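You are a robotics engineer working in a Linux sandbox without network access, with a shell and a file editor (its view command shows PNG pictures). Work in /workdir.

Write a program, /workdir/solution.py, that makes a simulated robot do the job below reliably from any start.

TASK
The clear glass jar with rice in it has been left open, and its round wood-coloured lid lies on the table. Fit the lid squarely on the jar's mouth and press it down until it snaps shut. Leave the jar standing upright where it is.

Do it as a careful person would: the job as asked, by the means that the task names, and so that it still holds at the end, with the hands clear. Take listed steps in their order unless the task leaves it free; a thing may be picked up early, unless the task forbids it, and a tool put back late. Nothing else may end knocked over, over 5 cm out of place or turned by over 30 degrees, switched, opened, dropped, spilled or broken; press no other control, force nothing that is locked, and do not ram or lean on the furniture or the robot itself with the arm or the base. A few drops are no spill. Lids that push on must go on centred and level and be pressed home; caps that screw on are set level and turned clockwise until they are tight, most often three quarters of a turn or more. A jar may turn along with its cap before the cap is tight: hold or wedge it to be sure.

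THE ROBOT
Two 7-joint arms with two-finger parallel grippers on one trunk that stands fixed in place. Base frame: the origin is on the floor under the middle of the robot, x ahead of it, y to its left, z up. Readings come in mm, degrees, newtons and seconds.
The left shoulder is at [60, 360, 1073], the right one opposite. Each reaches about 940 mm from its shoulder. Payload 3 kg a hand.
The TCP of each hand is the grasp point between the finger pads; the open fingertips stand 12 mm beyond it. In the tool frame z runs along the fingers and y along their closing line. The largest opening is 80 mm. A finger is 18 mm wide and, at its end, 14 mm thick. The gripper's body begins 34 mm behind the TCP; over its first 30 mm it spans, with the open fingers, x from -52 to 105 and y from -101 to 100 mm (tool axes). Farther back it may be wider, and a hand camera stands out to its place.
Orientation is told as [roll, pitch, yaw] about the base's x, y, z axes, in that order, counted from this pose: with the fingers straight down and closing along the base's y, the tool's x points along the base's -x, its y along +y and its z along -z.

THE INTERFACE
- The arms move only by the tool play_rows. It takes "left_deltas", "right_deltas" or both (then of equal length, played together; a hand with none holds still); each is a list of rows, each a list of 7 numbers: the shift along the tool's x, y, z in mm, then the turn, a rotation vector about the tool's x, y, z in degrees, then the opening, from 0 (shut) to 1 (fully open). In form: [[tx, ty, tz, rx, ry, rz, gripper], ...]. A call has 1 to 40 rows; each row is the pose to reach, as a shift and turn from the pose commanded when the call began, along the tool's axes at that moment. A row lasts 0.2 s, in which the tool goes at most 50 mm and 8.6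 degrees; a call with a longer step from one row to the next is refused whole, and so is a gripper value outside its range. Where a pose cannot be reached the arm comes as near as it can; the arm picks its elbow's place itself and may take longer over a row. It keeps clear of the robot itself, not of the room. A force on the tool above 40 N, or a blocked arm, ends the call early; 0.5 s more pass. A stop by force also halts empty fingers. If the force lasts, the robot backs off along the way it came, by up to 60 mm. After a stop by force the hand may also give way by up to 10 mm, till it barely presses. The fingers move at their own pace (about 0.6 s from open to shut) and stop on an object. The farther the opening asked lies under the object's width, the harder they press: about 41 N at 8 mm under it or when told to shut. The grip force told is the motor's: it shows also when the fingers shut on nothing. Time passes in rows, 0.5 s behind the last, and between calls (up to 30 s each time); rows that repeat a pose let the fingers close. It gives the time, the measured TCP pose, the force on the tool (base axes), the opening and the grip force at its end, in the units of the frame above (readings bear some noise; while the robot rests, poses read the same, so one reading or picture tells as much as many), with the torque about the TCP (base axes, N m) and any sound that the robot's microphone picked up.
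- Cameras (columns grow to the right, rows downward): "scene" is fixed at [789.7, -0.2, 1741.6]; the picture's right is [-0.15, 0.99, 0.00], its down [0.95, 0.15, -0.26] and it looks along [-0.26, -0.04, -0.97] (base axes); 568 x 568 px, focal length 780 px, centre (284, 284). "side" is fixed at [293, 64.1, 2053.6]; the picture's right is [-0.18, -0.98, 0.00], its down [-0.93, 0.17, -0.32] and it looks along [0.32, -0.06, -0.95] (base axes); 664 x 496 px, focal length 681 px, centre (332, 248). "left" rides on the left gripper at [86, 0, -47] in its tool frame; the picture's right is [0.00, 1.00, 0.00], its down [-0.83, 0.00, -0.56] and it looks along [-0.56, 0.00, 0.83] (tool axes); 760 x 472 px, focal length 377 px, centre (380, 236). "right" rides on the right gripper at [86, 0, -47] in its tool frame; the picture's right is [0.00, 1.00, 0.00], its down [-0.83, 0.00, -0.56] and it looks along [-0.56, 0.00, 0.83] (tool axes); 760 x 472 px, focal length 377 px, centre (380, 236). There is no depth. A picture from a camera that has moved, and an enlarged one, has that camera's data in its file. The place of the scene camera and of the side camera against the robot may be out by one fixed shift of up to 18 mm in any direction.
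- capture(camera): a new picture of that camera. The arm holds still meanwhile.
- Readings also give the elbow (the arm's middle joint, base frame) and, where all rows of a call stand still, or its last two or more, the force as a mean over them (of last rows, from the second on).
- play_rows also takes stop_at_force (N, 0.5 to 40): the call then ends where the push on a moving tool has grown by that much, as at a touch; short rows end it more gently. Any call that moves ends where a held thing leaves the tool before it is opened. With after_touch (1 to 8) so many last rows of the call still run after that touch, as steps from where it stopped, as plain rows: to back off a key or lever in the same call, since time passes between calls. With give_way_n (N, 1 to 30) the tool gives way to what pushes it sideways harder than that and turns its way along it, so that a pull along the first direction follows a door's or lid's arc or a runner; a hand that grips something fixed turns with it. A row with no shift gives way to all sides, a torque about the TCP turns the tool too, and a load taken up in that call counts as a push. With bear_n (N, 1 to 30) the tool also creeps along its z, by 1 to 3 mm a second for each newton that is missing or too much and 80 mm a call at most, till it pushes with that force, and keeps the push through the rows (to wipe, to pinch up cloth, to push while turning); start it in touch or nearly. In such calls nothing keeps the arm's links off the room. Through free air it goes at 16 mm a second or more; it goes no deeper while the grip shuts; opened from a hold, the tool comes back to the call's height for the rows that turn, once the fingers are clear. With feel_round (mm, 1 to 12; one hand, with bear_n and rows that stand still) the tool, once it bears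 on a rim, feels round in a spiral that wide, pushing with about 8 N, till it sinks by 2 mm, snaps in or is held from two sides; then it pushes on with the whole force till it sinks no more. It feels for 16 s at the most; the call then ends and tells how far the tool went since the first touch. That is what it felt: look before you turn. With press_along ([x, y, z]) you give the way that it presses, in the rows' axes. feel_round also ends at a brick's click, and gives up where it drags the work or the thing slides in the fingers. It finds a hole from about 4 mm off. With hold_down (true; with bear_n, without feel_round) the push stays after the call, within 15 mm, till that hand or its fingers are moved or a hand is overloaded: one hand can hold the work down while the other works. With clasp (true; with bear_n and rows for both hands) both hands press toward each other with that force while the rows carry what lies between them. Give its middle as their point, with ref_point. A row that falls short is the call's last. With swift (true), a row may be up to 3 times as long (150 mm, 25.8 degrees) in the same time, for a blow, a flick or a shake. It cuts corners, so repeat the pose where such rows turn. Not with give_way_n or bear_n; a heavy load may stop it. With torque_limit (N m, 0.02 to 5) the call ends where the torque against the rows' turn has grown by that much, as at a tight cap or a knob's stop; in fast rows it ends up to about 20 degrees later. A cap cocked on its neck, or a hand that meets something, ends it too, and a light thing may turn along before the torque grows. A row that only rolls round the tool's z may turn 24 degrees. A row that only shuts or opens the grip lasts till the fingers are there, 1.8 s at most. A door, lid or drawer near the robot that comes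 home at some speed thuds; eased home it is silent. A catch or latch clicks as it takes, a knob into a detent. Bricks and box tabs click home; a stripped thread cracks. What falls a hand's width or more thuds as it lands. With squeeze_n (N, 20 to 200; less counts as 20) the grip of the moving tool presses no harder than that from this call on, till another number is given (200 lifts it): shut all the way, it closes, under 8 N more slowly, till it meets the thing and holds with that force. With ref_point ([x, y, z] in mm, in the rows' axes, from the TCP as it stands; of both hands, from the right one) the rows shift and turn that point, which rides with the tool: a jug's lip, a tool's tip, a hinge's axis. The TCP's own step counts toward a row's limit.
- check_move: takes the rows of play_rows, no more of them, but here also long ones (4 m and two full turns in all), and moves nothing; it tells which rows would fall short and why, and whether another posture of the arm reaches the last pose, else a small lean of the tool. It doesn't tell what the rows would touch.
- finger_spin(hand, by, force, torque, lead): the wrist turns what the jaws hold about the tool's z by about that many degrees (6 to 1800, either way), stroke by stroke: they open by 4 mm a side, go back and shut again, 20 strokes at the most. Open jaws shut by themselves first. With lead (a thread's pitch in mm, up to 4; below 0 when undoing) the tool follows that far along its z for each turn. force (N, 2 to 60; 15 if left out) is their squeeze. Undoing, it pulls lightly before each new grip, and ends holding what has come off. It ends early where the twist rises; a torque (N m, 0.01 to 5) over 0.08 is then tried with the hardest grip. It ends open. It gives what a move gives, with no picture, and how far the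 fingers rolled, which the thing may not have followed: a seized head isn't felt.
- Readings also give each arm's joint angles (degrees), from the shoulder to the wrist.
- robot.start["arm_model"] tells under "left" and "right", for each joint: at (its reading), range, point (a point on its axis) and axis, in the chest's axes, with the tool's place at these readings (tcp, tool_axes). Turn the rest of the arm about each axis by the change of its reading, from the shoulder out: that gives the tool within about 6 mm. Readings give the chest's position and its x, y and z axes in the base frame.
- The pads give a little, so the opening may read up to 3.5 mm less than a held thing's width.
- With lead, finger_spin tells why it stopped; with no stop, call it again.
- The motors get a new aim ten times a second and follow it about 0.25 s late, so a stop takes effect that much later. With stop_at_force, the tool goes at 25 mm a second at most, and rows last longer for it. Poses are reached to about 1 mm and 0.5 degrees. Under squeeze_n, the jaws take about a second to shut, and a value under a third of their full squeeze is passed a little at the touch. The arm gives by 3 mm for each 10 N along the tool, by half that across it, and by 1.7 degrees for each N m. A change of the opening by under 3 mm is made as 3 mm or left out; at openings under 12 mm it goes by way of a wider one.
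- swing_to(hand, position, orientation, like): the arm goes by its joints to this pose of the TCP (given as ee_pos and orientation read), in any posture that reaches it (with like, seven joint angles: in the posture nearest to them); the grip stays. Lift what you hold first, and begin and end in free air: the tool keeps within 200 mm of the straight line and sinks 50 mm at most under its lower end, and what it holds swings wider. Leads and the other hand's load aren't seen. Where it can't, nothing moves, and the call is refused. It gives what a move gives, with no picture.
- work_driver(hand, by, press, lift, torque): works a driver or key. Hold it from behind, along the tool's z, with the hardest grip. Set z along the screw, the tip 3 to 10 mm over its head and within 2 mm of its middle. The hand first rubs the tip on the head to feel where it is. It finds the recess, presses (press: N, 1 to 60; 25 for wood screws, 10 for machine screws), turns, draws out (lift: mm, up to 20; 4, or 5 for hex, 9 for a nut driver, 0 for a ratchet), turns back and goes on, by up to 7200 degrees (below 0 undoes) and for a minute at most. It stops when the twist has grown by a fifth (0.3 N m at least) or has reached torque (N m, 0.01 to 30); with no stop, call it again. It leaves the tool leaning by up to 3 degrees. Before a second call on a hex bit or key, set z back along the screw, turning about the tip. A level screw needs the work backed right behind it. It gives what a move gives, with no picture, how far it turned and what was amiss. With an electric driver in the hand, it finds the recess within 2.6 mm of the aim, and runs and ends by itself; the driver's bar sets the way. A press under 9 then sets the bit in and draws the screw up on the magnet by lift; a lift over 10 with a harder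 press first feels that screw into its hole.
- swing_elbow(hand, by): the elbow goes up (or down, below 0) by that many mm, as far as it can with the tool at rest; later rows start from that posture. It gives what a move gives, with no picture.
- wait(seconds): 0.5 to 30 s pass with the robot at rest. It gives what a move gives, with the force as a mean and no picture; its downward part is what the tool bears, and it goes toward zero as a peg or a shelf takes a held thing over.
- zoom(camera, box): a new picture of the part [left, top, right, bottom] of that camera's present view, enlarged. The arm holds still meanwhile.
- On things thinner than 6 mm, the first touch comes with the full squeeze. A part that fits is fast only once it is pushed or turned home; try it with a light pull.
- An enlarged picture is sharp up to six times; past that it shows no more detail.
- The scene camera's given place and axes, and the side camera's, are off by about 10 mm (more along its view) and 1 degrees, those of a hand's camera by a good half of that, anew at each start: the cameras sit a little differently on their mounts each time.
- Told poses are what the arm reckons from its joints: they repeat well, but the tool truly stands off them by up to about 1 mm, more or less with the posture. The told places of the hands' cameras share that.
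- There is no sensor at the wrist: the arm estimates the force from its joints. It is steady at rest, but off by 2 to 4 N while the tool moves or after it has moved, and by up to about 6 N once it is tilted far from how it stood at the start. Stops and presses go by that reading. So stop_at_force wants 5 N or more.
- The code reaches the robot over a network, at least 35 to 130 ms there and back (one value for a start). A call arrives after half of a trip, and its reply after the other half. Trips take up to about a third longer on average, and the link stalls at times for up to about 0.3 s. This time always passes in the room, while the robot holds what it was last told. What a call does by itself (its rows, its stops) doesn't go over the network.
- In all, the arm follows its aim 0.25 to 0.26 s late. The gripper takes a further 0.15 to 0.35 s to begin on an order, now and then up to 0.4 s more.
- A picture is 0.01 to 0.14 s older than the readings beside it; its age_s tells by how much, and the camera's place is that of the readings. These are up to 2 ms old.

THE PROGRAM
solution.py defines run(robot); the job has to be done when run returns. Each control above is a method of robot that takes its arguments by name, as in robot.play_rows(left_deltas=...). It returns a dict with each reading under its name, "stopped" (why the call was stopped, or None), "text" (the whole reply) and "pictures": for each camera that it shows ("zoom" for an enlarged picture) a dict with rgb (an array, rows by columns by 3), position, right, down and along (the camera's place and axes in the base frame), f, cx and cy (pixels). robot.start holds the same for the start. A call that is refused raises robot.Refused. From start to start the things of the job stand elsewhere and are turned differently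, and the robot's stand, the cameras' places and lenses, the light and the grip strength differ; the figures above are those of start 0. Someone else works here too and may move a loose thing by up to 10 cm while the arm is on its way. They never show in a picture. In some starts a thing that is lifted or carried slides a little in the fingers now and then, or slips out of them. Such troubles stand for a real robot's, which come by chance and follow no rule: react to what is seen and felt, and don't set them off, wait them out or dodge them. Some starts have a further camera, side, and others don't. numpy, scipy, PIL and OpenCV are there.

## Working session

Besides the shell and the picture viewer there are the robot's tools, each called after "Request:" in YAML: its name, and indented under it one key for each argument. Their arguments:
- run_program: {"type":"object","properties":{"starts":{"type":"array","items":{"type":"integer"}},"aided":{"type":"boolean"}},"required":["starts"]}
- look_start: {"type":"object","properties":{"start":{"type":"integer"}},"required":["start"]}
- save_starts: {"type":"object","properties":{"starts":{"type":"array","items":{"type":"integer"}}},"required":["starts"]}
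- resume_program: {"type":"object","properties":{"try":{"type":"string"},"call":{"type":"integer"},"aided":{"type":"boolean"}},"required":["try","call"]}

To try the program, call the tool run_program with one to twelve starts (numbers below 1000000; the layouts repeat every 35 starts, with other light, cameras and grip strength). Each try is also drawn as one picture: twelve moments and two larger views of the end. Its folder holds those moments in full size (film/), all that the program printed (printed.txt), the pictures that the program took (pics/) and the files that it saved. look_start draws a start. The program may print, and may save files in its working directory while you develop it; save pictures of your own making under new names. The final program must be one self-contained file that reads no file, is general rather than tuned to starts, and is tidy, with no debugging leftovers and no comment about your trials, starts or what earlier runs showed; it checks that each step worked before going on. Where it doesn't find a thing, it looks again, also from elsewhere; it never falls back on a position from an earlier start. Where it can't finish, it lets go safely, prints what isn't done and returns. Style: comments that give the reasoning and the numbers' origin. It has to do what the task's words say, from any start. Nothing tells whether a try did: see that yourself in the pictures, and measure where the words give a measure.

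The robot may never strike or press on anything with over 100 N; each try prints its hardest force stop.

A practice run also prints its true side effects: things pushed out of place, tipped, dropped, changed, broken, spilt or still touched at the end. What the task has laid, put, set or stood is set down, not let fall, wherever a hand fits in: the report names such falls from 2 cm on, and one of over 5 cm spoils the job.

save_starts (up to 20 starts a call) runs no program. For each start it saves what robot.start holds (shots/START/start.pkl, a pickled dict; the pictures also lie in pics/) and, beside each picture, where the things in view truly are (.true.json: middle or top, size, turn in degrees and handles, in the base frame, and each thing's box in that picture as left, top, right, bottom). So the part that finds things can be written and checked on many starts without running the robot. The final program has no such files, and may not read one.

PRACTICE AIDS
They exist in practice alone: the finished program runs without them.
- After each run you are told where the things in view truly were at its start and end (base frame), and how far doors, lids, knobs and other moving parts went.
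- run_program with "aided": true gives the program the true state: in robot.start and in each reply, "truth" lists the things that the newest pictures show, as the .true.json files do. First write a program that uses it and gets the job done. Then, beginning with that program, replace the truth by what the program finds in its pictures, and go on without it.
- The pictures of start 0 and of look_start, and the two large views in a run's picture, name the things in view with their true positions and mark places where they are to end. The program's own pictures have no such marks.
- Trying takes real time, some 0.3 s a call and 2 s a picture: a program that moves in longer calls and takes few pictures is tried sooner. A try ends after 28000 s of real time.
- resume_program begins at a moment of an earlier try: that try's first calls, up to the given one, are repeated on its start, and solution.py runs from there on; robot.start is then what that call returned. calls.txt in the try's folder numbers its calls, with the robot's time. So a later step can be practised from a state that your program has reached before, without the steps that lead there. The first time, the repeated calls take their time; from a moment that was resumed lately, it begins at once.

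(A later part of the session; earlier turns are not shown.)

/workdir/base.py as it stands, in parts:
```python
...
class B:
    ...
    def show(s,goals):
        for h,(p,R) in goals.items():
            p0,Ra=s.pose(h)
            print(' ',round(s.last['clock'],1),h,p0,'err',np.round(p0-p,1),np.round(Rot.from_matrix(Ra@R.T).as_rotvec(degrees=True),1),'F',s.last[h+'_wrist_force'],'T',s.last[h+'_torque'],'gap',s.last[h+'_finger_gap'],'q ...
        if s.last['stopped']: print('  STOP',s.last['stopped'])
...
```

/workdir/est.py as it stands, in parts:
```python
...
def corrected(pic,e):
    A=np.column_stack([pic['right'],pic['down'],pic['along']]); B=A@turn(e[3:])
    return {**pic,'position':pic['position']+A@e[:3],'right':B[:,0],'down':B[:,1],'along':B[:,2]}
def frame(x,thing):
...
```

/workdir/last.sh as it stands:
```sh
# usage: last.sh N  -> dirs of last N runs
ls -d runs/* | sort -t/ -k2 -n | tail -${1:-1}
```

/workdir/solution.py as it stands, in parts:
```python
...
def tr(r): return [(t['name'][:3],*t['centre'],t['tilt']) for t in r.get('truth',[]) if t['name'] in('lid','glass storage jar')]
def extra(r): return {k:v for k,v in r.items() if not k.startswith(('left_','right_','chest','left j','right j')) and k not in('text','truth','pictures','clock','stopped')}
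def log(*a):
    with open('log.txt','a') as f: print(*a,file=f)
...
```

```bash
cd /workdir && for d in $(bash last.sh 2); do cut -c1-260 $d/log.txt; done
```

```text
  lid [800.0, -120.0, 813.0] 0
  2.8 over     r e[-0.7,-0.1,-0.6] a[0.1,0.0,0.2] F[0.0,-1.5,-0.9] g39.9/0.1 [('gla',731,198,882,0),('lid',800,-120,813,0)] 
  4.0 down     r e[-0.0,0.1,-0.1] a[0.1,-0.1,0.2] F[1.1,-0.9,-0.6] g39.9/0.0 [('gla',731,198,882,0),('lid',800,-120,813,0)] 
  5.8 touch    r e[-0.1,0.1,18.1] a[0.1,0.0,0.2] F[0.0,0.9,-0.6] g39.9/0.1 [('gla',731,198,882,0),('lid',800,-120,813,0)] {'stopped in row 6 (right hand)': "the force on the tool changed by as much as was asked; the commanded pose now lies on the row's line, a
clock: 5.8
left_ee_pos: [498.4, 266.6, 1127.6]
left_orientation: [-0.1, 0.0, 0.0]
left_wrist_force: [-0.2, 0.7, 0.7]
left_torque: [0.03, -0.02, 0.24]
left_finger_gap: 80.0
left_grip_force: 0.0
left_joint angles: [6.6, -19.5, 4.9, 130.9, 1.8, 68.6, 10.5]
left_elbow: [32.0, 356.0, 1398.0]
right_ee_pos
[ 799.88295544 -119.91904148  833.12787091]
  7.0 bear     r e[0.1,0.0,3.8] a[-0.1,-0.2,-0.2] F[-0.6,-0.4,4.9] g39.9/0.1 [('gla',731,198,882,0),('lid',800,-120,813,0)] 
  9.2 drag     r e[0.7,0.0,3.7] a[-0.1,-0.5,-0.2] F[5.3,-2.4,4.8] g39.9/0.1 [('gla',731,198,882,0),('lid',741,-120,813,0)] 
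  lid [741.0, -120.0, 813.0] 0
 11.3 drag     r e[0.3,1.7,4.0] a[-0.1,-0.4,-0.3] F[0.7,3.6,4.3] g39.9/0.0 [('gla',731,198,882,0),('lid',741,-167,813,0)] 
  lid [741.0, -167.0, 813.0] 0
 12.9 drag     r e[-0.2,-0.8,3.7] a[-0.1,-0.2,-0.2] F[-1.3,-4.9,4.0] g39.9/0.1 [('gla',731,198,882,0),('lid',760,-140,813,0)] 
  lid [760.0, -140.0, 813.0] 0
 14.8 up       r e[-0.6,-0.6,-0.8] a[-0.1,-0.0,-0.3] F[2.5,0.2,-1.4] g39.9/0.1 [('gla',731,198,882,0),('lid',759,-140,813,0)] 
  lid [759.0, -140.0, 813.0] 0
 18.2 over     l e[-0.1,-0.8,-0.6] a[0.1,0.2,-0.0] F[-0.3,0.0,-1.0] g76.0/0.0 r e[0.4,-0.6,-0.3] a[-0.0,0.1,-0.1] F[-0.4,-0.4,0.0] g76.0/0.0 [('gla',731,198,882,0),('lid',759,-140,813,0)] 
 19.2 over     l e[-0.3,-0.1,0.0] a[0.1,0.3,-0.0] F[-0.9,1.7,-0.5] g76.0/0.1 r e[-0.1,0.0,0.0] a[-0.1,0.2,0.0] F[0.4,-1.9,0.3] g76.0/0.0 [('gla',731,198,882,0),('lid',759,-140,813,0)] 
 21.2 down     l e[-0.1,0.2,-0.9] a[-0.0,0.2,0.0] F[1.6,1.6,0.3] g76.0/0.0 r e[0.1,-0.8,-0.5] a[-0.1,-0.0,0.0] F[0.7,-1.3,0.9] g76.0/0.1 [('gla',731,198,882,0),('lid',759,-140,813,0)] 
 23.3 touch    l e[-0.4,-0.1,15.5] a[0.1,0.2,-0.0] F[-0.5,0.6,0.7] g76.0/0.4 r e[0.6,-1.1,15.3] a[0.0,-0.0,0.0] F[0.6,-2.0,1.4] g76.0/0.4 [('gla',731,198,882,0),('lid',759,-140,813,0)] {'stopped in row 8 (left hand)': "the force on the tool changed by as much 
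[array([ 745.37241329, -122.51266451,  830.45959607]), array([ 766.06695786, -162.10851355,  830.30769515])]
  lid [759.0, -140.0, 813.0] 0
 24.2 up       l e[0.5,0.1,-0.7] a[0.1,0.2,-0.0] F[-0.2,1.0,1.1] g76.0/0.2 r e[-0.8,0.7,-0.5] a[-0.1,-0.0,0.0] F[0.6,-0.8,-0.2] g76.0/0.0 [('gla',731,198,882,0),('lid',759,-140,813,0)] 
  lid [800.0, -120.0, 813.0] 0
  2.8 over     r e[-0.2,0.5,-0.3] a[0.1,0.0,0.1] F[-0.3,0.1,-0.6] g40.0/0.0 [('gla',734,213,882,0),('lid',800,-120,813,0)] 
  3.9 down     r e[-0.0,0.2,0.0] a[0.2,-0.1,0.1] F[-0.1,-0.7,0.7] g40.0/0.1 [('gla',734,213,882,0),('lid',800,-120,813,0)] 
  5.8 touch    r e[-0.0,0.1,18.2] a[0.1,-0.1,0.1] F[-1.8,-1.2,1.9] g40.0/0.0 [('gla',734,213,882,0),('lid',800,-120,813,0)] {'stopped in row 7 (right hand)': "the force on the tool changed by as much as was asked; the commanded pose now lies on the row's line,
clock: 5.8
left_ee_pos: [532.5, 285.0, 1178.8]
left_orientation: [0.0, 0.0, 0.0]
left_wrist_force: [0.9, 0.7, 0.4]
left_torque: [0.0, 0.08, 0.06]
left_finger_gap: 80.0
left_grip_force: 0.0
left_joint angles: [4.1, -15.0, 4.3, 119.2, 1.2, 75.8, 8.0]
left_elbow: [57.1, 354.0, 1399.9]
right_ee_pos: [78
[ 799.98295544 -119.91904148  833.22787091]
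  7.1 bear     r e[0.1,0.0,3.9] a[-0.0,0.1,0.2] F[-4.1,-1.4,8.1] g40.0/0.1 [('gla',734,213,882,0),('lid',800,-120,813,0)] 
  9.2 drag     r e[1.3,-0.1,3.8] a[0.0,-0.1,0.1] F[2.2,-1.4,3.9] g40.0/0.1 [('gla',734,213,882,0),('lid',741,-120,813,0)] 
  lid [741.0, -120.0, 813.0] 0
 11.3 drag     r e[0.9,1.1,3.9] a[-0.1,-0.1,0.1] F[1.4,1.5,5.4] g40.0/0.0 [('gla',734,213,882,0),('lid',741,-168,813,0)] 
  lid [741.0, -168.0, 813.0] 0
 12.9 drag     r e[0.5,0.1,3.7] a[0.1,0.2,0.2] F[-3.0,-0.9,6.0] g40.0/0.1 [('gla',734,213,882,0),('lid',761,-139,813,0)] 
  lid [761.0, -139.0, 813.0] 0
 14.8 up       r e[0.2,-0.1,-0.8] a[-0.0,0.3,0.2] F[0.0,0.1,-1.2] g40.0/0.1 [('gla',734,213,882,0),('lid',760,-139,813,0)] 
  lid [760.0, -139.0, 813.0] 0
 18.1 over     l e[0.3,-0.3,-0.9] a[-0.0,0.1,0.0] F[1.0,1.3,1.8] g76.0/0.0 r e[0.5,0.2,-0.7] a[-0.2,-0.2,-0.3] F[-1.3,1.4,-1.1] g76.0/0.0 [('gla',734,213,882,0),('lid',760,-139,813,0)] 
 19.3 over     l e[-0.9,-0.2,-0.6] a[0.1,0.1,-0.1] F[-0.6,1.5,1.4] g76.0/0.0 r e[0.4,-0.4,0.2] a[-0.1,-0.2,-0.1] F[2.1,1.0,-0.1] g76.0/0.0 [('gla',734,213,882,0),('lid',760,-139,813,0)] 
 21.2 down     l e[-0.1,-0.5,-0.4] a[-0.0,-0.0,-0.1] F[0.3,1.3,1.1] g76.0/0.2 r e[0.0,-0.6,-0.7] a[-0.2,-0.2,-0.1] F[-0.1,1.2,-1.2] g76.0/0.0 [('gla',734,213,882,0),('lid',760,-139,813,0)] 
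 23.0 touch    l e[0.0,0.0,16.1] a[-0.0,0.1,-0.1] F[-0.1,1.6,2.5] g76.0/0.4 r e[0.7,-0.4,15.7] a[-0.1,-0.2,-0.1] F[0.4,0.2,1.2] g76.0/0.1 [('gla',734,213,882,0),('lid',760,-139,813,0)] {'stopped in row 6 (right hand)': "the force on the tool changed by as much
[array([ 747.72780508, -120.7139204 ,  831.08362867]), array([ 766.03452863, -160.70149687,  830.7558819 ])]
  lid [760.0, -139.0, 813.0] 0
 23.8 up       l e[0.1,0.3,-0.9] a[0.1,0.1,-0.1] F[-0.4,1.6,0.4] g76.0/0.0 r e[-0.8,0.0,-0.1] a[-0.2,-0.2,-0.1] F[-0.3,3.0,-0.2] g76.0/0.0 [('gla',734,213,882,0),('lid',760,-139,813,0)] 
```

```bash
cd /workdir && cat > core.py <<'E'
"""Fit the wooden lid on the glass rice jar and press it down until it snaps.

The lid is 100 mm across and a gripper opens 80 mm, so both hands lift it
between their four fingertips.  The hand cameras find lid and jar by their
outlines; the held lid, whose place the fingertips tell, calibrates them.
Every step is checked.  After a setback the robot looks afresh and goes on
from the state that it finds.

Lengths are in mm, angles in degrees, forces in N, all in the base frame.
"""
import cv2
import numpy as np
from scipy import ndimage
from scipy.spatial.transform import Rotation

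UP = np.array([0.0, 0.0, 1.0])
SIDES = {"left": 1, "right": -1}
SHOULDERS = {hand: np.array([60.0, 360.0 * side, 1073.0]) for hand, side in SIDES.items()}

# Measures of the two things.  The lid is a disc with a rounded top edge on a
# plug that carries a grey seal; its heights count from the plug's underside.
LID_RADIUS, LID_HEIGHT, LID_FILLET = 50.0, 25.0, 2.0
PLUG_RADIUS, PLUG_HEIGHT = 45.5, 10.0
SEAL_RADIUS, SEAL_BOTTOM, SEAL_TOP = 46.0, 3.0, 7.0
JAR_RADIUS, JAR_WALL, JAR_HEIGHT = 50.0, 3.0, 164.0
SEAT = 155.6            # the plug's underside over the table while the lid rests loose in the mouth
BENCH_HEIGHT = 800.0    # a usual bench: only a first guess, refined by stereo and then by touch

# Edges of a fingertip (18 mm wide, 12 mm beyond the TCP) in tool axes.  On a
# hand that leans, the first leads and the second is the lowest.
LEADING_EDGE = np.array([-9.0, 0.0, 12.0])
LOWEST_EDGE = np.array([9.0, 0.0, 12.0])

# The two-handed clasp.  A hand's "spread" is the distance from the lid's axis
# to the line through its two fingertips; they touch at sqrt(49^2 - 38^2) = 31.
CLASP_GAP = 76.0        # nearly wide open, so the four contacts lie about evenly round the rim
CLASP_HEIGHT = 16.5     # middle of the disc's straight side
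CLASP_LEAN = 30.0       # leaning less, the hands' bodies meet; more, the cameras meet the table
CLASP_ANGLE = 80.0      # each hand points this far off straight ahead: short of 90 for reach
SPREAD_FREE = 44.0
SPREAD_TIGHT = 24.0     # 7 mm past the touch; the arms give 0.6 mm/N, so about 12 N
CONTACT_RADIUS = 48.9   # the lid's radius as the fingertips read it, their edges being rounded

FULL_STRETCH = 719.0    # shoulder to wrist with the elbow straight, from the arm's model


class Setback(Exception):
    """A step did not work out; the message says what was seen or felt."""


# ---------------------------------------------------------------- geometry

def heading(azimuth):
    angle = np.radians(azimuth)
    return np.array([np.cos(angle), np.sin(angle), 0.0])


def turn(rotvec):
    return Rotation.from_rotvec(rotvec, degrees=True).as_matrix()


def turn_between(axes, goal):
    """The rotation vector, in the given axes, that takes them to the goal."""
    return Rotation.from_matrix(axes.T @ goal).as_rotvec(degrees=True)


def at_height(point, z):
    return np.array([point[0], point[1], z])


def apart(a, b):
    """The level distance between two points."""
    return float(np.hypot(a[0] - b[0], a[1] - b[1]))


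def hand_pose(point, azimuth, lean, edge=np.zeros(3)):
    """(TCP, axes) of a hand that has `edge` at `point`, its fingers pointing
    `lean` off straight down toward `azimuth`, its camera trailing."""
    sin, cos = np.sin(np.radians(lean)), np.cos(np.radians(lean))
    axes = np.column_stack([-cos * heading(azimuth) - sin * UP, heading(azimuth + 90),
                            sin * heading(azimuth) - cos * UP])
    return point - axes @ edge, axes


def clasp(centre, facing, lean, spread):
    """Both hands' poses round `centre`; the pair as a whole faces azimuth `facing`."""
    azimuths = {hand: facing - side * CLASP_ANGLE for hand, side in SIDES.items()}
    return {hand: hand_pose(centre - spread * heading(azimuth), azimuth, lean, LEADING_EDGE)
            for hand, azimuth in azimuths.items()}


def shifted(poses, shift):
    return {hand: (tcp + shift, axes) for hand, (tcp, axes) in poses.items()}


# ---------------------------------------------------------------- planning

# Balls (x, y, z, radius in tool axes) that enclose fingers, body, camera and flange.
HAND_BALLS = np.array([
    [0, 47, 0, 16], [0, -47, 0, 16], [0, 75, -60, 36], [0, -75, -60, 36], [0, 75, -90, 36],
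    [0, -75, -90, 36], [0, 25, -70, 40], [0, -25, -70, 40], [-38, 0, -62, 28], [93, 0, -63, 25],
    [0, 0, -125, 55], [0, 0, -170, 60], [0, 0, -210, 60]], float)


def wrist(hand, tcp, axes):
    """By the arm's model the wrist is 207 mm behind the TCP and 88 mm off the
    tool's axis, on the shoulder's side."""
    flange = tcp - 207 * axes[:, 2]
    aside = axes[:, :2] @ axes[:, :2].T @ (SHOULDERS[hand] - flange)
    return flange + 88 * aside / np.linalg.norm(aside)


def spare_reach(poses):
    """How far the more stretched arm is from being straight."""
    return FULL_STRETCH - max(np.linalg.norm(wrist(hand, *pose) - SHOULDERS[hand])
                              for hand, pose in poses.items())


def jar_clearance(poses, jar):
    """The least gap between hands or forearms and the jar that stands at `jar`."""
    gaps = []
    for hand, (tcp, axes) in poses.items():
        joint = wrist(hand, tcp, axes)
        forearm = joint + np.outer([0, 0.14, 0.28], SHOULDERS[hand] - joint)
        balls = np.vstack([tcp + HAND_BALLS[:, :3] @ axes.T, forearm]) - jar
        beside = np.maximum(np.linalg.norm(balls[:, :2], axis=1) - JAR_RADIUS, 0)
        above = np.maximum(balls[:, 2] - JAR_HEIGHT, 0)
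        gaps.append(np.min(np.hypot(beside, above) - np.r_[HAND_BALLS[:, 3], 75, 70, 60]))
    return min(gaps)


def plan_pick(lid, jar, margin=0.0):
    """The best way to face for clasping the lid where it lies, or None.  20 mm
    to the jar cover the error of its place; 29 mm of reach keep the elbow bent."""
    centre, options = lid + CLASP_HEIGHT * UP, []
    for facing in range(-45, 46, 3):
        free, tight = (clasp(centre, facing, CLASP_LEAN, s) for s in (SPREAD_FREE, SPREAD_TIGHT))
        reach = min(spare_reach(free), spare_reach(tight))
        if reach > 29 + margin:
            gap = jar_clearance(free, jar)
            if gap > 20 + margin:
                options.append((min(reach, 80) + min(gap, 60) - 0.3 * abs(facing), facing))
    return max(options)[1] if options else None


def plan_hold(centre):
    """(facing, lean) for holding the lid at `centre`.  In the air the hands
    may lean further, which adds reach; they do so only as far as needed."""
    def merit(option):
        reach = spare_reach(clasp(centre, *option, SPREAD_TIGHT))
        return min(reach, 60) + 3 * min(reach, 30) - 0.1 * abs(option[0]) - option[1]
    return max(((facing, lean) for facing in range(-45, 46, 3)
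                for lean in np.arange(CLASP_LEAN, 66, 5)), key=merit)


def plan_fingertips(points, jar=None):
    """(hand, azimuth, lean) in which one hand can set its fingertips on all
    the points, as upright as may be and clear of `jar`; or None."""
    options = []
    for hand, side in SIDES.items():
        for azimuth in -side * np.arange(-30, 121, 15):
            for lean in range(0, 36, 5):
                poses = [{hand: hand_pose(point, azimuth, lean, LOWEST_EDGE)} for point in points]
                reach = min(map(spare_reach, poses))
                gap = 60 if jar is None else min(jar_clearance(pose, jar) for pose in poses)
                if reach > 10 and gap > 12:
                    merit = min(reach, 50) + min(gap, 60) - 0.5 * lean - 0.1 * abs(azimuth)
                    options.append((merit + 0.01 * reach, hand, azimuth, lean))
    return max(options)[1:] if options else None


def plan_slide(lid, jar, room):
    """(shift, hand, azimuth, lean) of the shortest slide over bare table to a
    place where the lid can be clasped with a margin; or None."""
    for distance in range(30, 300, 20):
        for azimuth in sorted(range(0, 360, 15), key=lambda a: -room(lid + distance * heading(a))):
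            end = lid + distance * heading(azimuth)
            way = np.linspace(lid, end, 10)[1:]
            if (room(end) < LID_RADIUS + 30
                    or min(map(room, way)) < min(room(lid), LID_RADIUS) - CELL
                    or min(apart(p, jar) for p in way) < min(apart(lid, jar), 2 * JAR_RADIUS + 20)
                    or plan_pick(end, jar, margin=12) is None):
                continue
            how = plan_fingertips([lid + LID_HEIGHT * UP, end + LID_HEIGHT * UP], jar)
            if how:
                return (end - lid, *how)
    return None


# ---------------------------------------------------------------- finding things roughly

CELL = 3.0      # the plan view covers all that the arms reach, in cells this wide
PLAN = np.stack(np.meshgrid(np.arange(420, 1020, CELL), np.arange(-570, 570, CELL), [0.0],
                            indexing="ij"), -1)[:, :, 0]


def project(picture, points):
    """Pixel (column, row) of points; NaN behind the camera."""
    rays = points - picture["position"]
    depth = rays @ picture["along"]
    scale = picture["f"] / np.where(depth > 1, depth, np.nan)
    return np.stack([picture["cx"] - 0.5 + scale * (rays @ picture["right"]),
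                     picture["cy"] - 0.5 + scale * (rays @ picture["down"])], -1)


def sample(image, pixels):
    """The image's values at a 2-D array of pixels; NaN outside it."""
    pixels = np.nan_to_num(pixels, nan=-9).clip(-9, 9999).astype(np.float32)
    return cv2.remap(image, pixels, None, cv2.INTER_LINEAR, borderValue=(np.nan,) * 3)


def blur(image, sigma):
    return cv2.GaussianBlur(image.astype(np.float32), (0, 0), sigma)


def yellowness(picture):
    """The lid is yellower than the table and its own seal.  As a log ratio,
    steps in this don't depend on brightness or colour cast."""
    red, green, blue = np.moveaxis(blur(picture["rgb"], 1.0) + 6, -1, 0)
    return np.log((red + 2 * green) / (3 * blue))


def darkness(picture):
    """Each face of the glass dims what lies behind it by a few per cent."""
    return -np.log(blur(picture["rgb"].mean(2), 0.8) + 10)


def graininess(picture, height):
    """Contrast in all directions at the size of a rice grain (the structure
    tensor's lesser eigenvalue); edges and wood grain run only one way."""
    sigma = np.clip(0.6 * picture["f"] / max(picture["position"][2] - height, 150), 0.6, 3)
    light = blur(np.log(picture["rgb"].mean(2) + 15), sigma)
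    dx, dy = (cv2.Sobel(light, -1, *order) * sigma / 8 for order in ((1, 0), (0, 1)))
    xx, xy, yy = (blur(product, 3 * sigma) for product in (dx * dx, dx * dy, dy * dy))
    lesser = (xx + yy) / 2 - np.hypot((xx - yy) / 2, xy)
    return np.log(np.sqrt(np.maximum(lesser, 0)) + 0.004)


def best_disc(picture, feature, height, inner, outer):
    """(score, place) of the spot in a level plane where the feature falls most
    from radius `inner` to `outer`.  The weaker half of 24 directions counts,
    so that edges and corners don't score; 3 may be hidden."""
    plan = blur(sample(feature, project(picture, PLAN + height * UP)), 0.7)

    def ring(radius):
        steps = [np.rint(radius / CELL * heading(azimuth)[:2]) for azimuth in range(0, 360, 15)]
        return np.stack([ndimage.shift(plan, step, order=0, cval=np.nan) for step in steps])

    falls = np.sort(np.nan_to_num(np.minimum(ring(inner), ring(inner / 2)) - ring(outer)), 0)
    score = blur(falls[3:12].mean(0), 1.5)
    cell = np.unravel_index(score.argmax(), score.shape)
    return float(score[cell]), PLAN[cell] + height * UP


def strongest_first(spots, least):
    return [place for score, place in sorted(spots, key=lambda s: -s[0]) if score > least]


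def lid_spots(pictures, height):
    """Likely places of a lid at about that height (it scores about 0.2)."""
    spots = [best_disc(p, yellowness(p), height + 20, 40, 63) for p in pictures]
    return [at_height(place, height) for place in strongest_first(spots, 0.05)]


def rice_spots(pictures, table):
    """Likely places of the rice, some 35 mm deep in the jar (it scores about 1.3)."""
    spots = [best_disc(p, graininess(p, table), table + 25, 24, 72) for p in pictures]
    return strongest_first(spots, 0.55)


def room_on_table(pictures, lid, jar):
    """A function that tells how far bare table extends round a point.  The
    wood is redder than floor and mats, by more than 6.5 % in red over green;
    its own colour is taken from round the lid."""
    from_lid = np.linalg.norm(PLAN[..., :2] - lid[:2], axis=-1)
    bare = (from_lid < 55) | (np.linalg.norm(PLAN[..., :2] - jar[:2], axis=-1) < 75)
    for picture in pictures:
        rgb = blur(picture["rgb"], 2) + 1
        red = sample(np.log(rgb[..., 0] / rgb[..., 1]), project(picture, PLAN + jar[2] * UP))
        nearby = red[(from_lid > 60) & (from_lid < 150) & np.isfinite(red)]
        if nearby.size:
            bare |= red > np.percentile(nearby, 60) - 0.065
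    extent = CELL * ndimage.distance_transform_edt(ndimage.binary_fill_holes(bare))
    return lambda point: ndimage.map_coordinates(
        extent, ((point - PLAN[0, 0])[:2] / CELL)[:, None], order=0)[0]


# ---------------------------------------------------------------- fitting outlines

def edge_points(angle, radius, z, outward, upward, upright=False):
    """Points on a round body as [point, normal, tangent].  Along the normal
    the picture's feature falls; the edge runs round the body or up it."""
    angle, radius, z, outward, upward = np.broadcast_arrays(angle, radius, z, outward, upward)
    cos, sin, zero = np.cos(angle), np.sin(angle), np.zeros(len(angle))
    return np.stack([np.c_[radius * cos, radius * sin, z],
                     np.c_[outward * cos, outward * sin, upward],
                     np.c_[zero, zero, zero + 1] if upright else np.c_[-sin, cos, zero]], 1)


def lid_edges(eye):
    """The borders of the lid's wood that show from `eye`, in the lid's frame."""
    distance, toward = np.hypot(*eye[:2]), np.arctan2(eye[1], eye[0])
    angle = toward + np.radians(np.arange(-178, 180, 4.0))
    ahead = distance * np.cos(angle - toward)

    # The rounded top edge, where the line of sight grazes it.
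    radius, z = LID_RADIUS - LID_FILLET, LID_HEIGHT - LID_FILLET
    out, up = ahead - radius, eye[2] - z
    outward, upward = abs(up) / np.hypot(out, up), abs(out) / np.hypot(out, up)
    edges = [edge_points(angle, radius + LID_FILLET * outward, z + LID_FILLET * upward,
                         outward, upward)[out * up < 0]]
    # From steeply above, the disc's lower edge hides the plug.
    out, up = ahead - LID_RADIUS, eye[2] - PLUG_HEIGHT
    edges.append(edge_points(angle, LID_RADIUS, PLUG_HEIGHT, 1, -1)[(out > 0) & (up > 0.9 * out)])
    # From the side, the seal and the plug's lower edge show.
    out, up = ahead - SEAL_RADIUS, eye[2] - SEAL_BOTTOM
    near = (out > 20) & (abs(up) < 0.8 * out)
    edges.append(edge_points(angle, SEAL_RADIUS, SEAL_TOP, 0, -1)[near & (up < 0.5 * out)])
    edges.append(edge_points(angle, SEAL_RADIUS, SEAL_BOTTOM, 0, 1)[near])
    edges.append(edge_points(angle, PLUG_RADIUS - 0.5, 0, 1, -1)
                 [(out * eye[2] > 0) & (eye[2] < np.maximum(0.8 * out, 0))])
    if distance > max(1.2 * abs(eye[2]), LID_RADIUS):
        heights = np.arange(PLUG_HEIGHT + 1.5, LID_HEIGHT - LID_FILLET - 1, 1.5)
        edges += [edge_points(toward + side * np.arccos(LID_RADIUS / distance), LID_RADIUS,
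                              heights, 1, 0, upright=True) for side in (-1, 1)]
    return np.concatenate(edges)


def jar_edges(eye):
    """The outlines of the wall's two faces, between the rice and the lid's seat."""
    distance, toward = max(np.hypot(*eye[:2]), JAR_RADIUS), np.arctan2(eye[1], eye[0])
    return np.concatenate([
        edge_points(toward + side * np.arccos(radius / distance), radius,
                    np.arange(46, SEAT - 3, 4.0), 1, 0, upright=True)
        for side in (-1, 1) for radius in (JAR_RADIUS, JAR_RADIUS - JAR_WALL)])


def finger_mask(picture):
    """The pixels that the camera's own hand hides."""
    tcp, axes, gap = picture["hand"]
    mask = np.zeros(picture["rgb"].shape[:2], np.uint8)
    for side in (-1, 1):
        box = np.array([[x, side * y, z] for x in (-10, 10)
                        for y in (gap / 2 - 1, gap / 2 + 18) for z in (-36, 13)])
        corners = np.rint(project(picture, tcp + box @ axes.T)).astype(np.int32)
        cv2.fillConvexPoly(mask, cv2.convexHull(corners), 1)
    return mask > 0


class Scene:
    """What is known of the things and the cameras: an iterated Kalman filter.

    Its state holds each hand camera's error of mounting (shift, turn), the
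    lid (place of the plug's underside, tilt about x and y) and the jar (x, y).
    """
    PARTS = {"left": slice(0, 6), "right": slice(6, 12), "lid": slice(12, 17),
             "jar": slice(17, 19), "jitter": slice(19, 25)}
    # For each thing: its edges, the feature that shows them, and the least
    # slope of it per pixel that stands out from the picture's grain.
    LOOKS = {"lid": (lid_edges, yellowness, 0.025), "jar": (jar_edges, darkness, 0.008)}
    MOUNT_ERROR = [4, 4, 6, 0.5, 0.5, 0.5]          # as given for the hand cameras
    JITTER = [0.6, 0.6, 0.6, 0.12, 0.12, 0.12]      # a told pose is up to 1 mm off, anew each time

    def __init__(self):
        self.state, self.covariance = np.zeros(25), np.eye(25)
        self.table = BENCH_HEIGHT
        self.random = np.random.default_rng(0)
        for hand in SIDES:
            self.assume(hand, 0, self.MOUNT_ERROR)

    @property
    def lid(self):
        return self.frame("lid", self.state)[0]

    @property
    def jar(self):
        return self.frame("jar", self.state)[0]

    @property
    def lid_tilt(self):
        return np.r_[self.state[self.PARTS["lid"]][3:], 0]

    def frame(self, thing, state):
        values = state[self.PARTS[thing]]
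        if thing == "jar":
            return at_height(values, self.table), np.eye(3)
        return values[:3].copy(), turn([*values[3:], 0])

    def corrected(self, picture, state=None):
        """The picture with its camera where it is now believed to sit."""
        state = self.state if state is None else state
        error = state[self.PARTS[picture["name"]]] + state[self.PARTS["jitter"]]
        told = np.column_stack([picture["right"], picture["down"], picture["along"]])
        right, down, along = (told @ turn(error[3:])).T
        return {**picture, "position": picture["position"] + told @ error[:3],
                "right": right, "down": down, "along": along}

    def assume(self, name, values, errors):
        """Forget what was known of one part and start from a guess."""
        part = self.PARTS[name]
        self.state[part] = values
        self.covariance[part, :] = self.covariance[:, part] = 0
        self.covariance[part, part] = np.diag(np.square(errors))

    def loosen(self, name, errors):
        part = self.PARTS[name]
        self.covariance[part, part] += np.diag(np.square(errors))

    def confirm(self, pictures, thing):
        """Whether a picture shows the thing where it is believed to be; each
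        that does refines the state."""
        return any([self.fit(picture, thing) for picture in pictures])

    def locate(self, pictures, thing, guess, errors):
        """Whether the thing shows near a new guess; if not, nothing changes."""
        before = self.state.copy(), self.covariance.copy()
        self.assume(thing, guess, errors)
        if self.confirm(pictures, thing):
            return True
        self.state, self.covariance = before
        return False

    def pixels(self, picture, thing, state, points):
        origin, axes = self.frame(thing, state)
        return project(self.corrected(picture, state), origin + points @ axes.T)

    def outline(self, picture, thing, state, slopes):
        """The thing's edge points in view, their pixels, their normals in the
        picture, and the pixels per mm."""
        origin, axes = self.frame(thing, state)
        eye = (self.corrected(picture, state)["position"] - origin) @ axes
        points, normals, tangents = self.LOOKS[thing][0](eye).swapaxes(0, 1)
        pixels, across, along = self.pixels(
            picture, thing, state, np.stack([points, points + normals, points + tangents]))
        length = np.linalg.norm(along - pixels, axis=1, keepdims=True) + 1e-9
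        normals = (along - pixels)[:, ::-1] * [1, -1] / length
        normals *= np.sign(np.sum((across - pixels) * normals, 1, keepdims=True))
        scale = picture["f"] / np.linalg.norm(points - eye, axis=1)
        seen = np.isfinite(sample(slopes, pixels[None])[0, :, 0]) & (length[:, 0] > 0.35 * scale)
        return points[seen], pixels[seen], normals[seen], scale[seen]

    def sensitivity(self, picture, thing, state, points):
        """How the points' pixels move with each entry of the state."""
        base = self.pixels(picture, thing, state, points)
        return np.stack([(self.pixels(picture, thing, state + step, points) - base) / 0.01
                         for step in 0.01 * np.eye(len(state))], -1)

    def fit(self, picture, thing):
        """Match the thing's outline to one picture; take it in if it fits."""
        _, feature, least_slope = self.LOOKS[thing]
        self.assume("jitter", 0, self.JITTER)
        image = feature(picture)
        slopes = -np.dstack([cv2.Sobel(image, -1, 1, 0), cv2.Sobel(image, -1, 0, 1)]) / 8
        slopes[finger_mask(self.corrected(picture))] = np.nan
        state, prior = self.state.copy(), np.linalg.inv(self.covariance)

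        # Search: of many states within the uncertainty, in narrowing rounds,
        # keep the one whose outline lies on the most edges.
        for breadth in (1.3, 0.5, 0.2):
            points, pixels, normals, _ = self.outline(picture, thing, state, slopes)
            if len(points) < 40:
                return False
            draws = breadth * self.random.multivariate_normal(0 * state, self.covariance, 3000)
            draws[0] = 0
            moves = np.tensordot(draws, self.sensitivity(picture, thing, state, points), (1, 2))
            falls = np.einsum("dpk,pk->dp", sample(slopes, pixels + moves), normals)
            state += draws[np.nansum(np.tanh(falls / (1.5 * least_slope)), 1).argmax()]

        # Refinement: each point is drawn to the nearest clear edge within a
        # narrowing width (mm), by least squares that discount outliers.
        offsets = np.linspace(-2.5, 2.5, 51)
        for width in (3, 1.5, 1, 0.7) if thing == "lid" else (0.7, 0.7):
            points, pixels, normals, scale = self.outline(picture, thing, state, slopes)
            if len(points) < 40:
                return False
            reach = np.maximum(width * scale, 1.2)
            line = pixels[:, None] + np.outer(reach, offsets)[..., None] * normals[:, None]
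            along = (scale[:, None] * normals[:, ::-1] * [1, -1])[:, None]
            falls = np.mean([np.sum(sample(slopes, line + mm * along) * normals[:, None], -1)
                             for mm in np.linspace(-1.5, 1.5, 7)], 0)
            peaks = np.zeros_like(falls)
            inner = falls[:, 1:-1]
            peaks[:, 1:-1] = np.where((inner > falls[:, :-2]) & (inner >= falls[:, 2:]), inner, 0)
            best = np.argmax(peaks * np.exp(-offsets ** 2 / 2), 1)
            found = peaks[np.arange(len(best)), best] > least_slope
            wanted = misses = reach * offsets[best]
            jacobian = np.einsum("pk,pks->ps", normals,
                                 self.sensitivity(picture, thing, state, points))
            noise = np.maximum(0.7 * scale, 1.2)
            for tolerance in (1.5, 1, 0.7, 0.6, 0.6):
                weights = found / (noise * (1 + (misses / (tolerance * reach)) ** 2)) ** 2
                information = prior + jacobian.T @ (weights[:, None] * jacobian)
                step = np.linalg.solve(
                    information, prior @ (self.state - state) + jacobian.T @ (weights * wanted))
                misses = wanted - jacobian @ step
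            state += step

        # A true match has most of its outline on edges and lies within five
        # standard deviations of what was believed.
        share = np.mean(found & (abs(misses) < noise))
        surprise = (state - self.state) @ prior @ (state - self.state)
        if share < 0.55 or surprise > 5 ** 2:
            return False
        self.state, self.covariance = state, np.linalg.inv(information)
        return True


# ---------------------------------------------------------------- moving

class Arms:
    """Moves in the base frame.  Rows count from the commanded pose, which the
    robot does not tell, so it is tracked here as each hand's `aim`."""

    def __init__(self, robot):
        self.robot, self.reading = robot, robot.start
        self.aims = self.poses()
        self.gaps = dict.fromkeys(SIDES, 80.0)
        self.snapped = False

    def poses(self):
        flip = np.diag([-1.0, 1.0, -1.0])       # the tool's axes at zero roll, pitch and yaw
        return {hand: (np.array(self.reading[hand + "_ee_pos"], float),
                       Rotation.from_euler("xyz", self.reading[hand + "_orientation"],
                                           degrees=True).as_matrix() @ flip) for hand in SIDES}

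    def force(self, hand):
        return np.array(self.reading[hand + "_wrist_force"], float)

    def lag(self, hand):
        """How far the hand stands off its aim: the arm gives like a spring."""
        return self.poses()[hand][0] - self.aims[hand][0]

    def row(self, hand, pose):
        tcp, axes = self.aims[hand]
        return np.r_[(pose[0] - tcp) @ axes, turn_between(axes, pose[1]),
                     self.gaps[hand] / 80].tolist()

    def play(self, path, **options):
        """Run through a list of {hand: pose}; False if that was stopped."""
        for first in range(0, len(path), 40):
            part = path[first:first + 40]
            rows = {hand + "_deltas": [self.row(hand, poses[hand]) for poses in part]
                    for hand in part[0]}
            self.reading = self.robot.play_rows(**rows, **options)
            self.snapped |= "snap" in str(self.reading.get("heard"))
            if self.reading["stopped"]:
                self.aims.update({hand: self.poses()[hand] for hand in part[0]})
                return False
            self.aims.update(part[-1])
        return True

    def glide(self, goals, speed, **options):
        """Go straight to the goals at `speed` (mm/s), 7 degrees a row at most."""
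        legs = {hand: (*self.aims[hand], tcp - self.aims[hand][0],
                       turn_between(self.aims[hand][1], axes))
                for hand, (tcp, axes) in goals.items()}
        rows = 1 + int(max(max(np.linalg.norm(shift) / (0.2 * speed), np.linalg.norm(rotvec) / 7)
                           for _, _, shift, rotvec in legs.values()))
        return self.play([{hand: (tcp + part * shift, axes @ turn(part * rotvec))
                           for hand, (tcp, axes, shift, rotvec) in legs.items()}
                          for part in np.arange(1, rows + 1) / rows], **options)

    def move(self, goals, speed=170, **options):
        """Go through free air and check the arrival (normally within 1 mm)."""
        for _ in range(2):
            if not self.glide(goals, speed, **options):
                raise Setback("a hand was stopped on its way")
            if all(np.linalg.norm(self.lag(hand)) < 3 for hand in goals):
                return
            self.aims.update({hand: self.poses()[hand] for hand in goals})
        raise Setback("a hand did not get where it was sent")

    def touch(self, hand, depth):
        """Lower the fingertips by up to `depth` until they bear lightly on
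        something, and tell its height.  At 8 mm/s the late stop adds 4 N.  The
        force reading is rough, so the touch counts only if the hand then stays
        behind an aim 3 mm lower."""
        tcp, axes = self.aims[hand]
        while not self.glide({hand: (tcp - depth * UP, axes)}, 8, stop_at_force=5):
            self.glide({hand: (self.aims[hand][0] - 3 * UP, axes)}, 8)
            if self.lag(hand)[2] > 1.5:
                tcp, axes = self.poses()[hand]
                return (tcp + axes @ LOWEST_EDGE)[2]
        raise Setback("the fingertips did not meet the lid")


# ---------------------------------------------------------------- the job

# Where the hands look from, one after another: TCP x, |y| and z, and how far
# they point inward.  The first sees the whole strip of table within reach, the
# others look closer, further out to the sides, and from the sides inward.
LOOKOUTS = [(520, 170, 1130, 10), (640, 130, 1130, 0), (480, 300, 1180, -20), (640, 300, 1100, 55)]


class Job:
    def __init__(self, robot):
        self.robot, self.arms, self.scene = robot, Arms(robot), Scene()
        self.hold = None        # x, y, z, facing and lean of the clasp while it has the lid
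        self.taken_from = None  # the same where the lid was lifted off the table

    def attempt(self):
        """Go on from the present state; True once the jar is shut."""
        if self.felt_lid() is None:
            self.withdraw()
            pictures = self.survey()
            if self.scene.lid[2] < self.scene.table + JAR_HEIGHT / 2:
                if self.slide_if_needed(pictures):
                    return False
                self.pick_up()
        if self.hold is not None:
            self.bring_to_jar()
            self.set_in()
        if not self.lies_square():
            self.take_again()
            return False
        self.press()
        return True

    # ---- looking

    def look(self, hands=SIDES):
        return [{**self.robot.capture(camera=hand)["pictures"][hand], "name": hand,
                 "hand": (*self.arms.poses()[hand], self.arms.reading[hand + "_finger_gap"])}
                for hand in hands]

    def find_jar(self, pictures):
        """The rice shows where the jar may be; the glass has to confirm it."""
        views = [*map(self.scene.corrected, pictures),
                 self.robot.capture(camera="scene")["pictures"]["scene"]]
        return any(self.scene.locate(pictures, "jar", spot[:2], [15, 15])
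                   for spot in rice_spots(views, self.scene.table))

    def find_lid(self, pictures):
        """Look for the lid on the table, and on top of the jar."""
        scene, views = self.scene, [*map(self.scene.corrected, pictures)]
        guesses = [(spot, [8, 8, 3, 5, 5]) for spot in lid_spots(views, scene.table + SEAT)
                   if apart(spot, scene.jar) < JAR_RADIUS]
        guesses += [(spot, [10, 10, 8, 0.5, 0.5]) for spot in lid_spots(views, scene.table)]
        return any(scene.locate(pictures, "lid", [*spot, 0, 0], errors) for spot, errors in guesses)

    def go_to_lookout(self, x, y, z, inward):
        self.arms.gaps = dict.fromkeys(SIDES, CLASP_GAP)
        self.arms.move({hand: hand_pose(np.array([x, side * y, z]), -side * inward, 5)
                        for hand, side in SIDES.items()})

    def survey(self):
        """Find jar and lid afresh; gives the pictures that were taken."""
        jar_found, lid_found, taken = False, False, []
        for lookout in LOOKOUTS:
            self.go_to_lookout(*lookout)
            pictures = self.look()
            taken += pictures
            jar_found = jar_found or self.find_jar(pictures)
            lid_found = lid_found or self.find_lid(pictures)
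            if jar_found and lid_found:
                return taken
        raise Setback("the lid was not found" if jar_found else "the jar was not found")

    def check_lid(self, pictures):
        if not self.scene.confirm(pictures, "lid"):
            raise Setback("the lid does not show where it was")

    # ---- getting the lid

    def slide_if_needed(self, pictures):
        """Where two hands can't get at the lid, slide it with two fingertips
        on its top: they grip it better than the table does.  True if it did."""
        lid, jar, arms = self.scene.lid, self.scene.jar, self.arms
        room = room_on_table(map(self.scene.corrected, pictures), lid, jar)
        within_reach = plan_pick(lid, jar, margin=3) is not None
        if within_reach and room(lid) > LID_RADIUS + 18:        # a finger's width all round
            return False
        plan = plan_slide(lid, jar, room)
        if plan is None:
            if within_reach:
                return False
            raise Setback("the lid lies where the hands can't get at it")
        shift, hand, azimuth, lean = plan
        on_top = {hand: hand_pose(lid + LID_HEIGHT * UP, azimuth, lean, LOWEST_EDGE)}
        arms.move(shifted(on_top, 190 * UP))
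        self.check_lid(self.look())
        arms.gaps[hand] = 40.0
        arms.move(shifted(on_top, self.scene.lid - lid + 15 * UP), stop_at_force=10)
        arms.touch(hand, 35)
        slid = arms.glide(shifted({hand: arms.aims[hand]}, shift - UP), 25, stop_at_force=15)
        if not slid:
            raise Setback("the lid met something while it was slid")
        return True

    def pick_up(self):
        """Come down on the lid in stages, checking that all is still in place."""
        scene, arms = self.scene, self.arms
        facing = plan_pick(scene.lid, scene.jar)

        def round_lid(height, spread=SPREAD_FREE):
            return clasp(scene.lid + (CLASP_HEIGHT + height) * UP, facing, CLASP_LEAN, spread)

        # The hands turn to face each other well apart and above the jar's rim.
        arms.move(round_lid(190, spread=100))
        for height in (100, 35):
            pictures = self.look()
            self.check_lid(pictures)
            if not scene.confirm(pictures, "jar"):
                self.find_jar(pictures)
            if jar_clearance(round_lid(0), scene.jar) < 12:
                raise Setback("the jar stands in the hands' way")
            if height == 100:
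                arms.move(round_lid(190))
            arms.move(round_lid(height), stop_at_force=10)
        self.check_lid(self.look())

        # The pictures leave the height open by some 5 mm, too much for a 13 mm rim.
        arms.move({"right": round_lid(30, spread=0)["right"]}, 80)
        scene.table = arms.touch("right", 25) - LID_HEIGHT
        scene.assume("lid", [*at_height(scene.lid, scene.table), 0, 0], [3, 3, 1, 1, 1])
        arms.move(shifted({"right": arms.aims["right"]}, 10 * UP), 50)
        arms.move(round_lid(25), 80)
        self.grip(facing, CLASP_LEAN)
        self.taken_from = self.hold

        # The lid's place is now known by touch, so this look calibrates the cameras.
        for hand in SIDES:
            scene.loosen(hand, [2, 2, 2, 0.1, 0.1, 0.1])
        known = [*at_height(self.felt_lid(), scene.table), 0, 0]
        if not scene.locate(self.look(), "lid", known, [0.5, 0.5, 0.7, 1, 1]):
            self.let_go()
            raise Setback("the lid does not show between the fingertips")

    def grip(self, facing, lean):
        """Lower the four fingertips beside the rim and close in on it."""
        centre = self.scene.lid + CLASP_HEIGHT * UP
        self.arms.move(clasp(centre, facing, lean, SPREAD_FREE), stop_at_force=8)
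        self.hold = np.r_[centre, facing, lean]
        self.arms.glide(clasp(centre, facing, lean, SPREAD_TIGHT), 15)
        if self.felt_lid() is None:
            raise Setback("the fingertips did not close on the lid")

    def felt_lid(self):
        """The lid's place and tilt by the four contacts, or None unless they
        lie on a circle of its size and press on it."""
        if self.hold is None:
            return None
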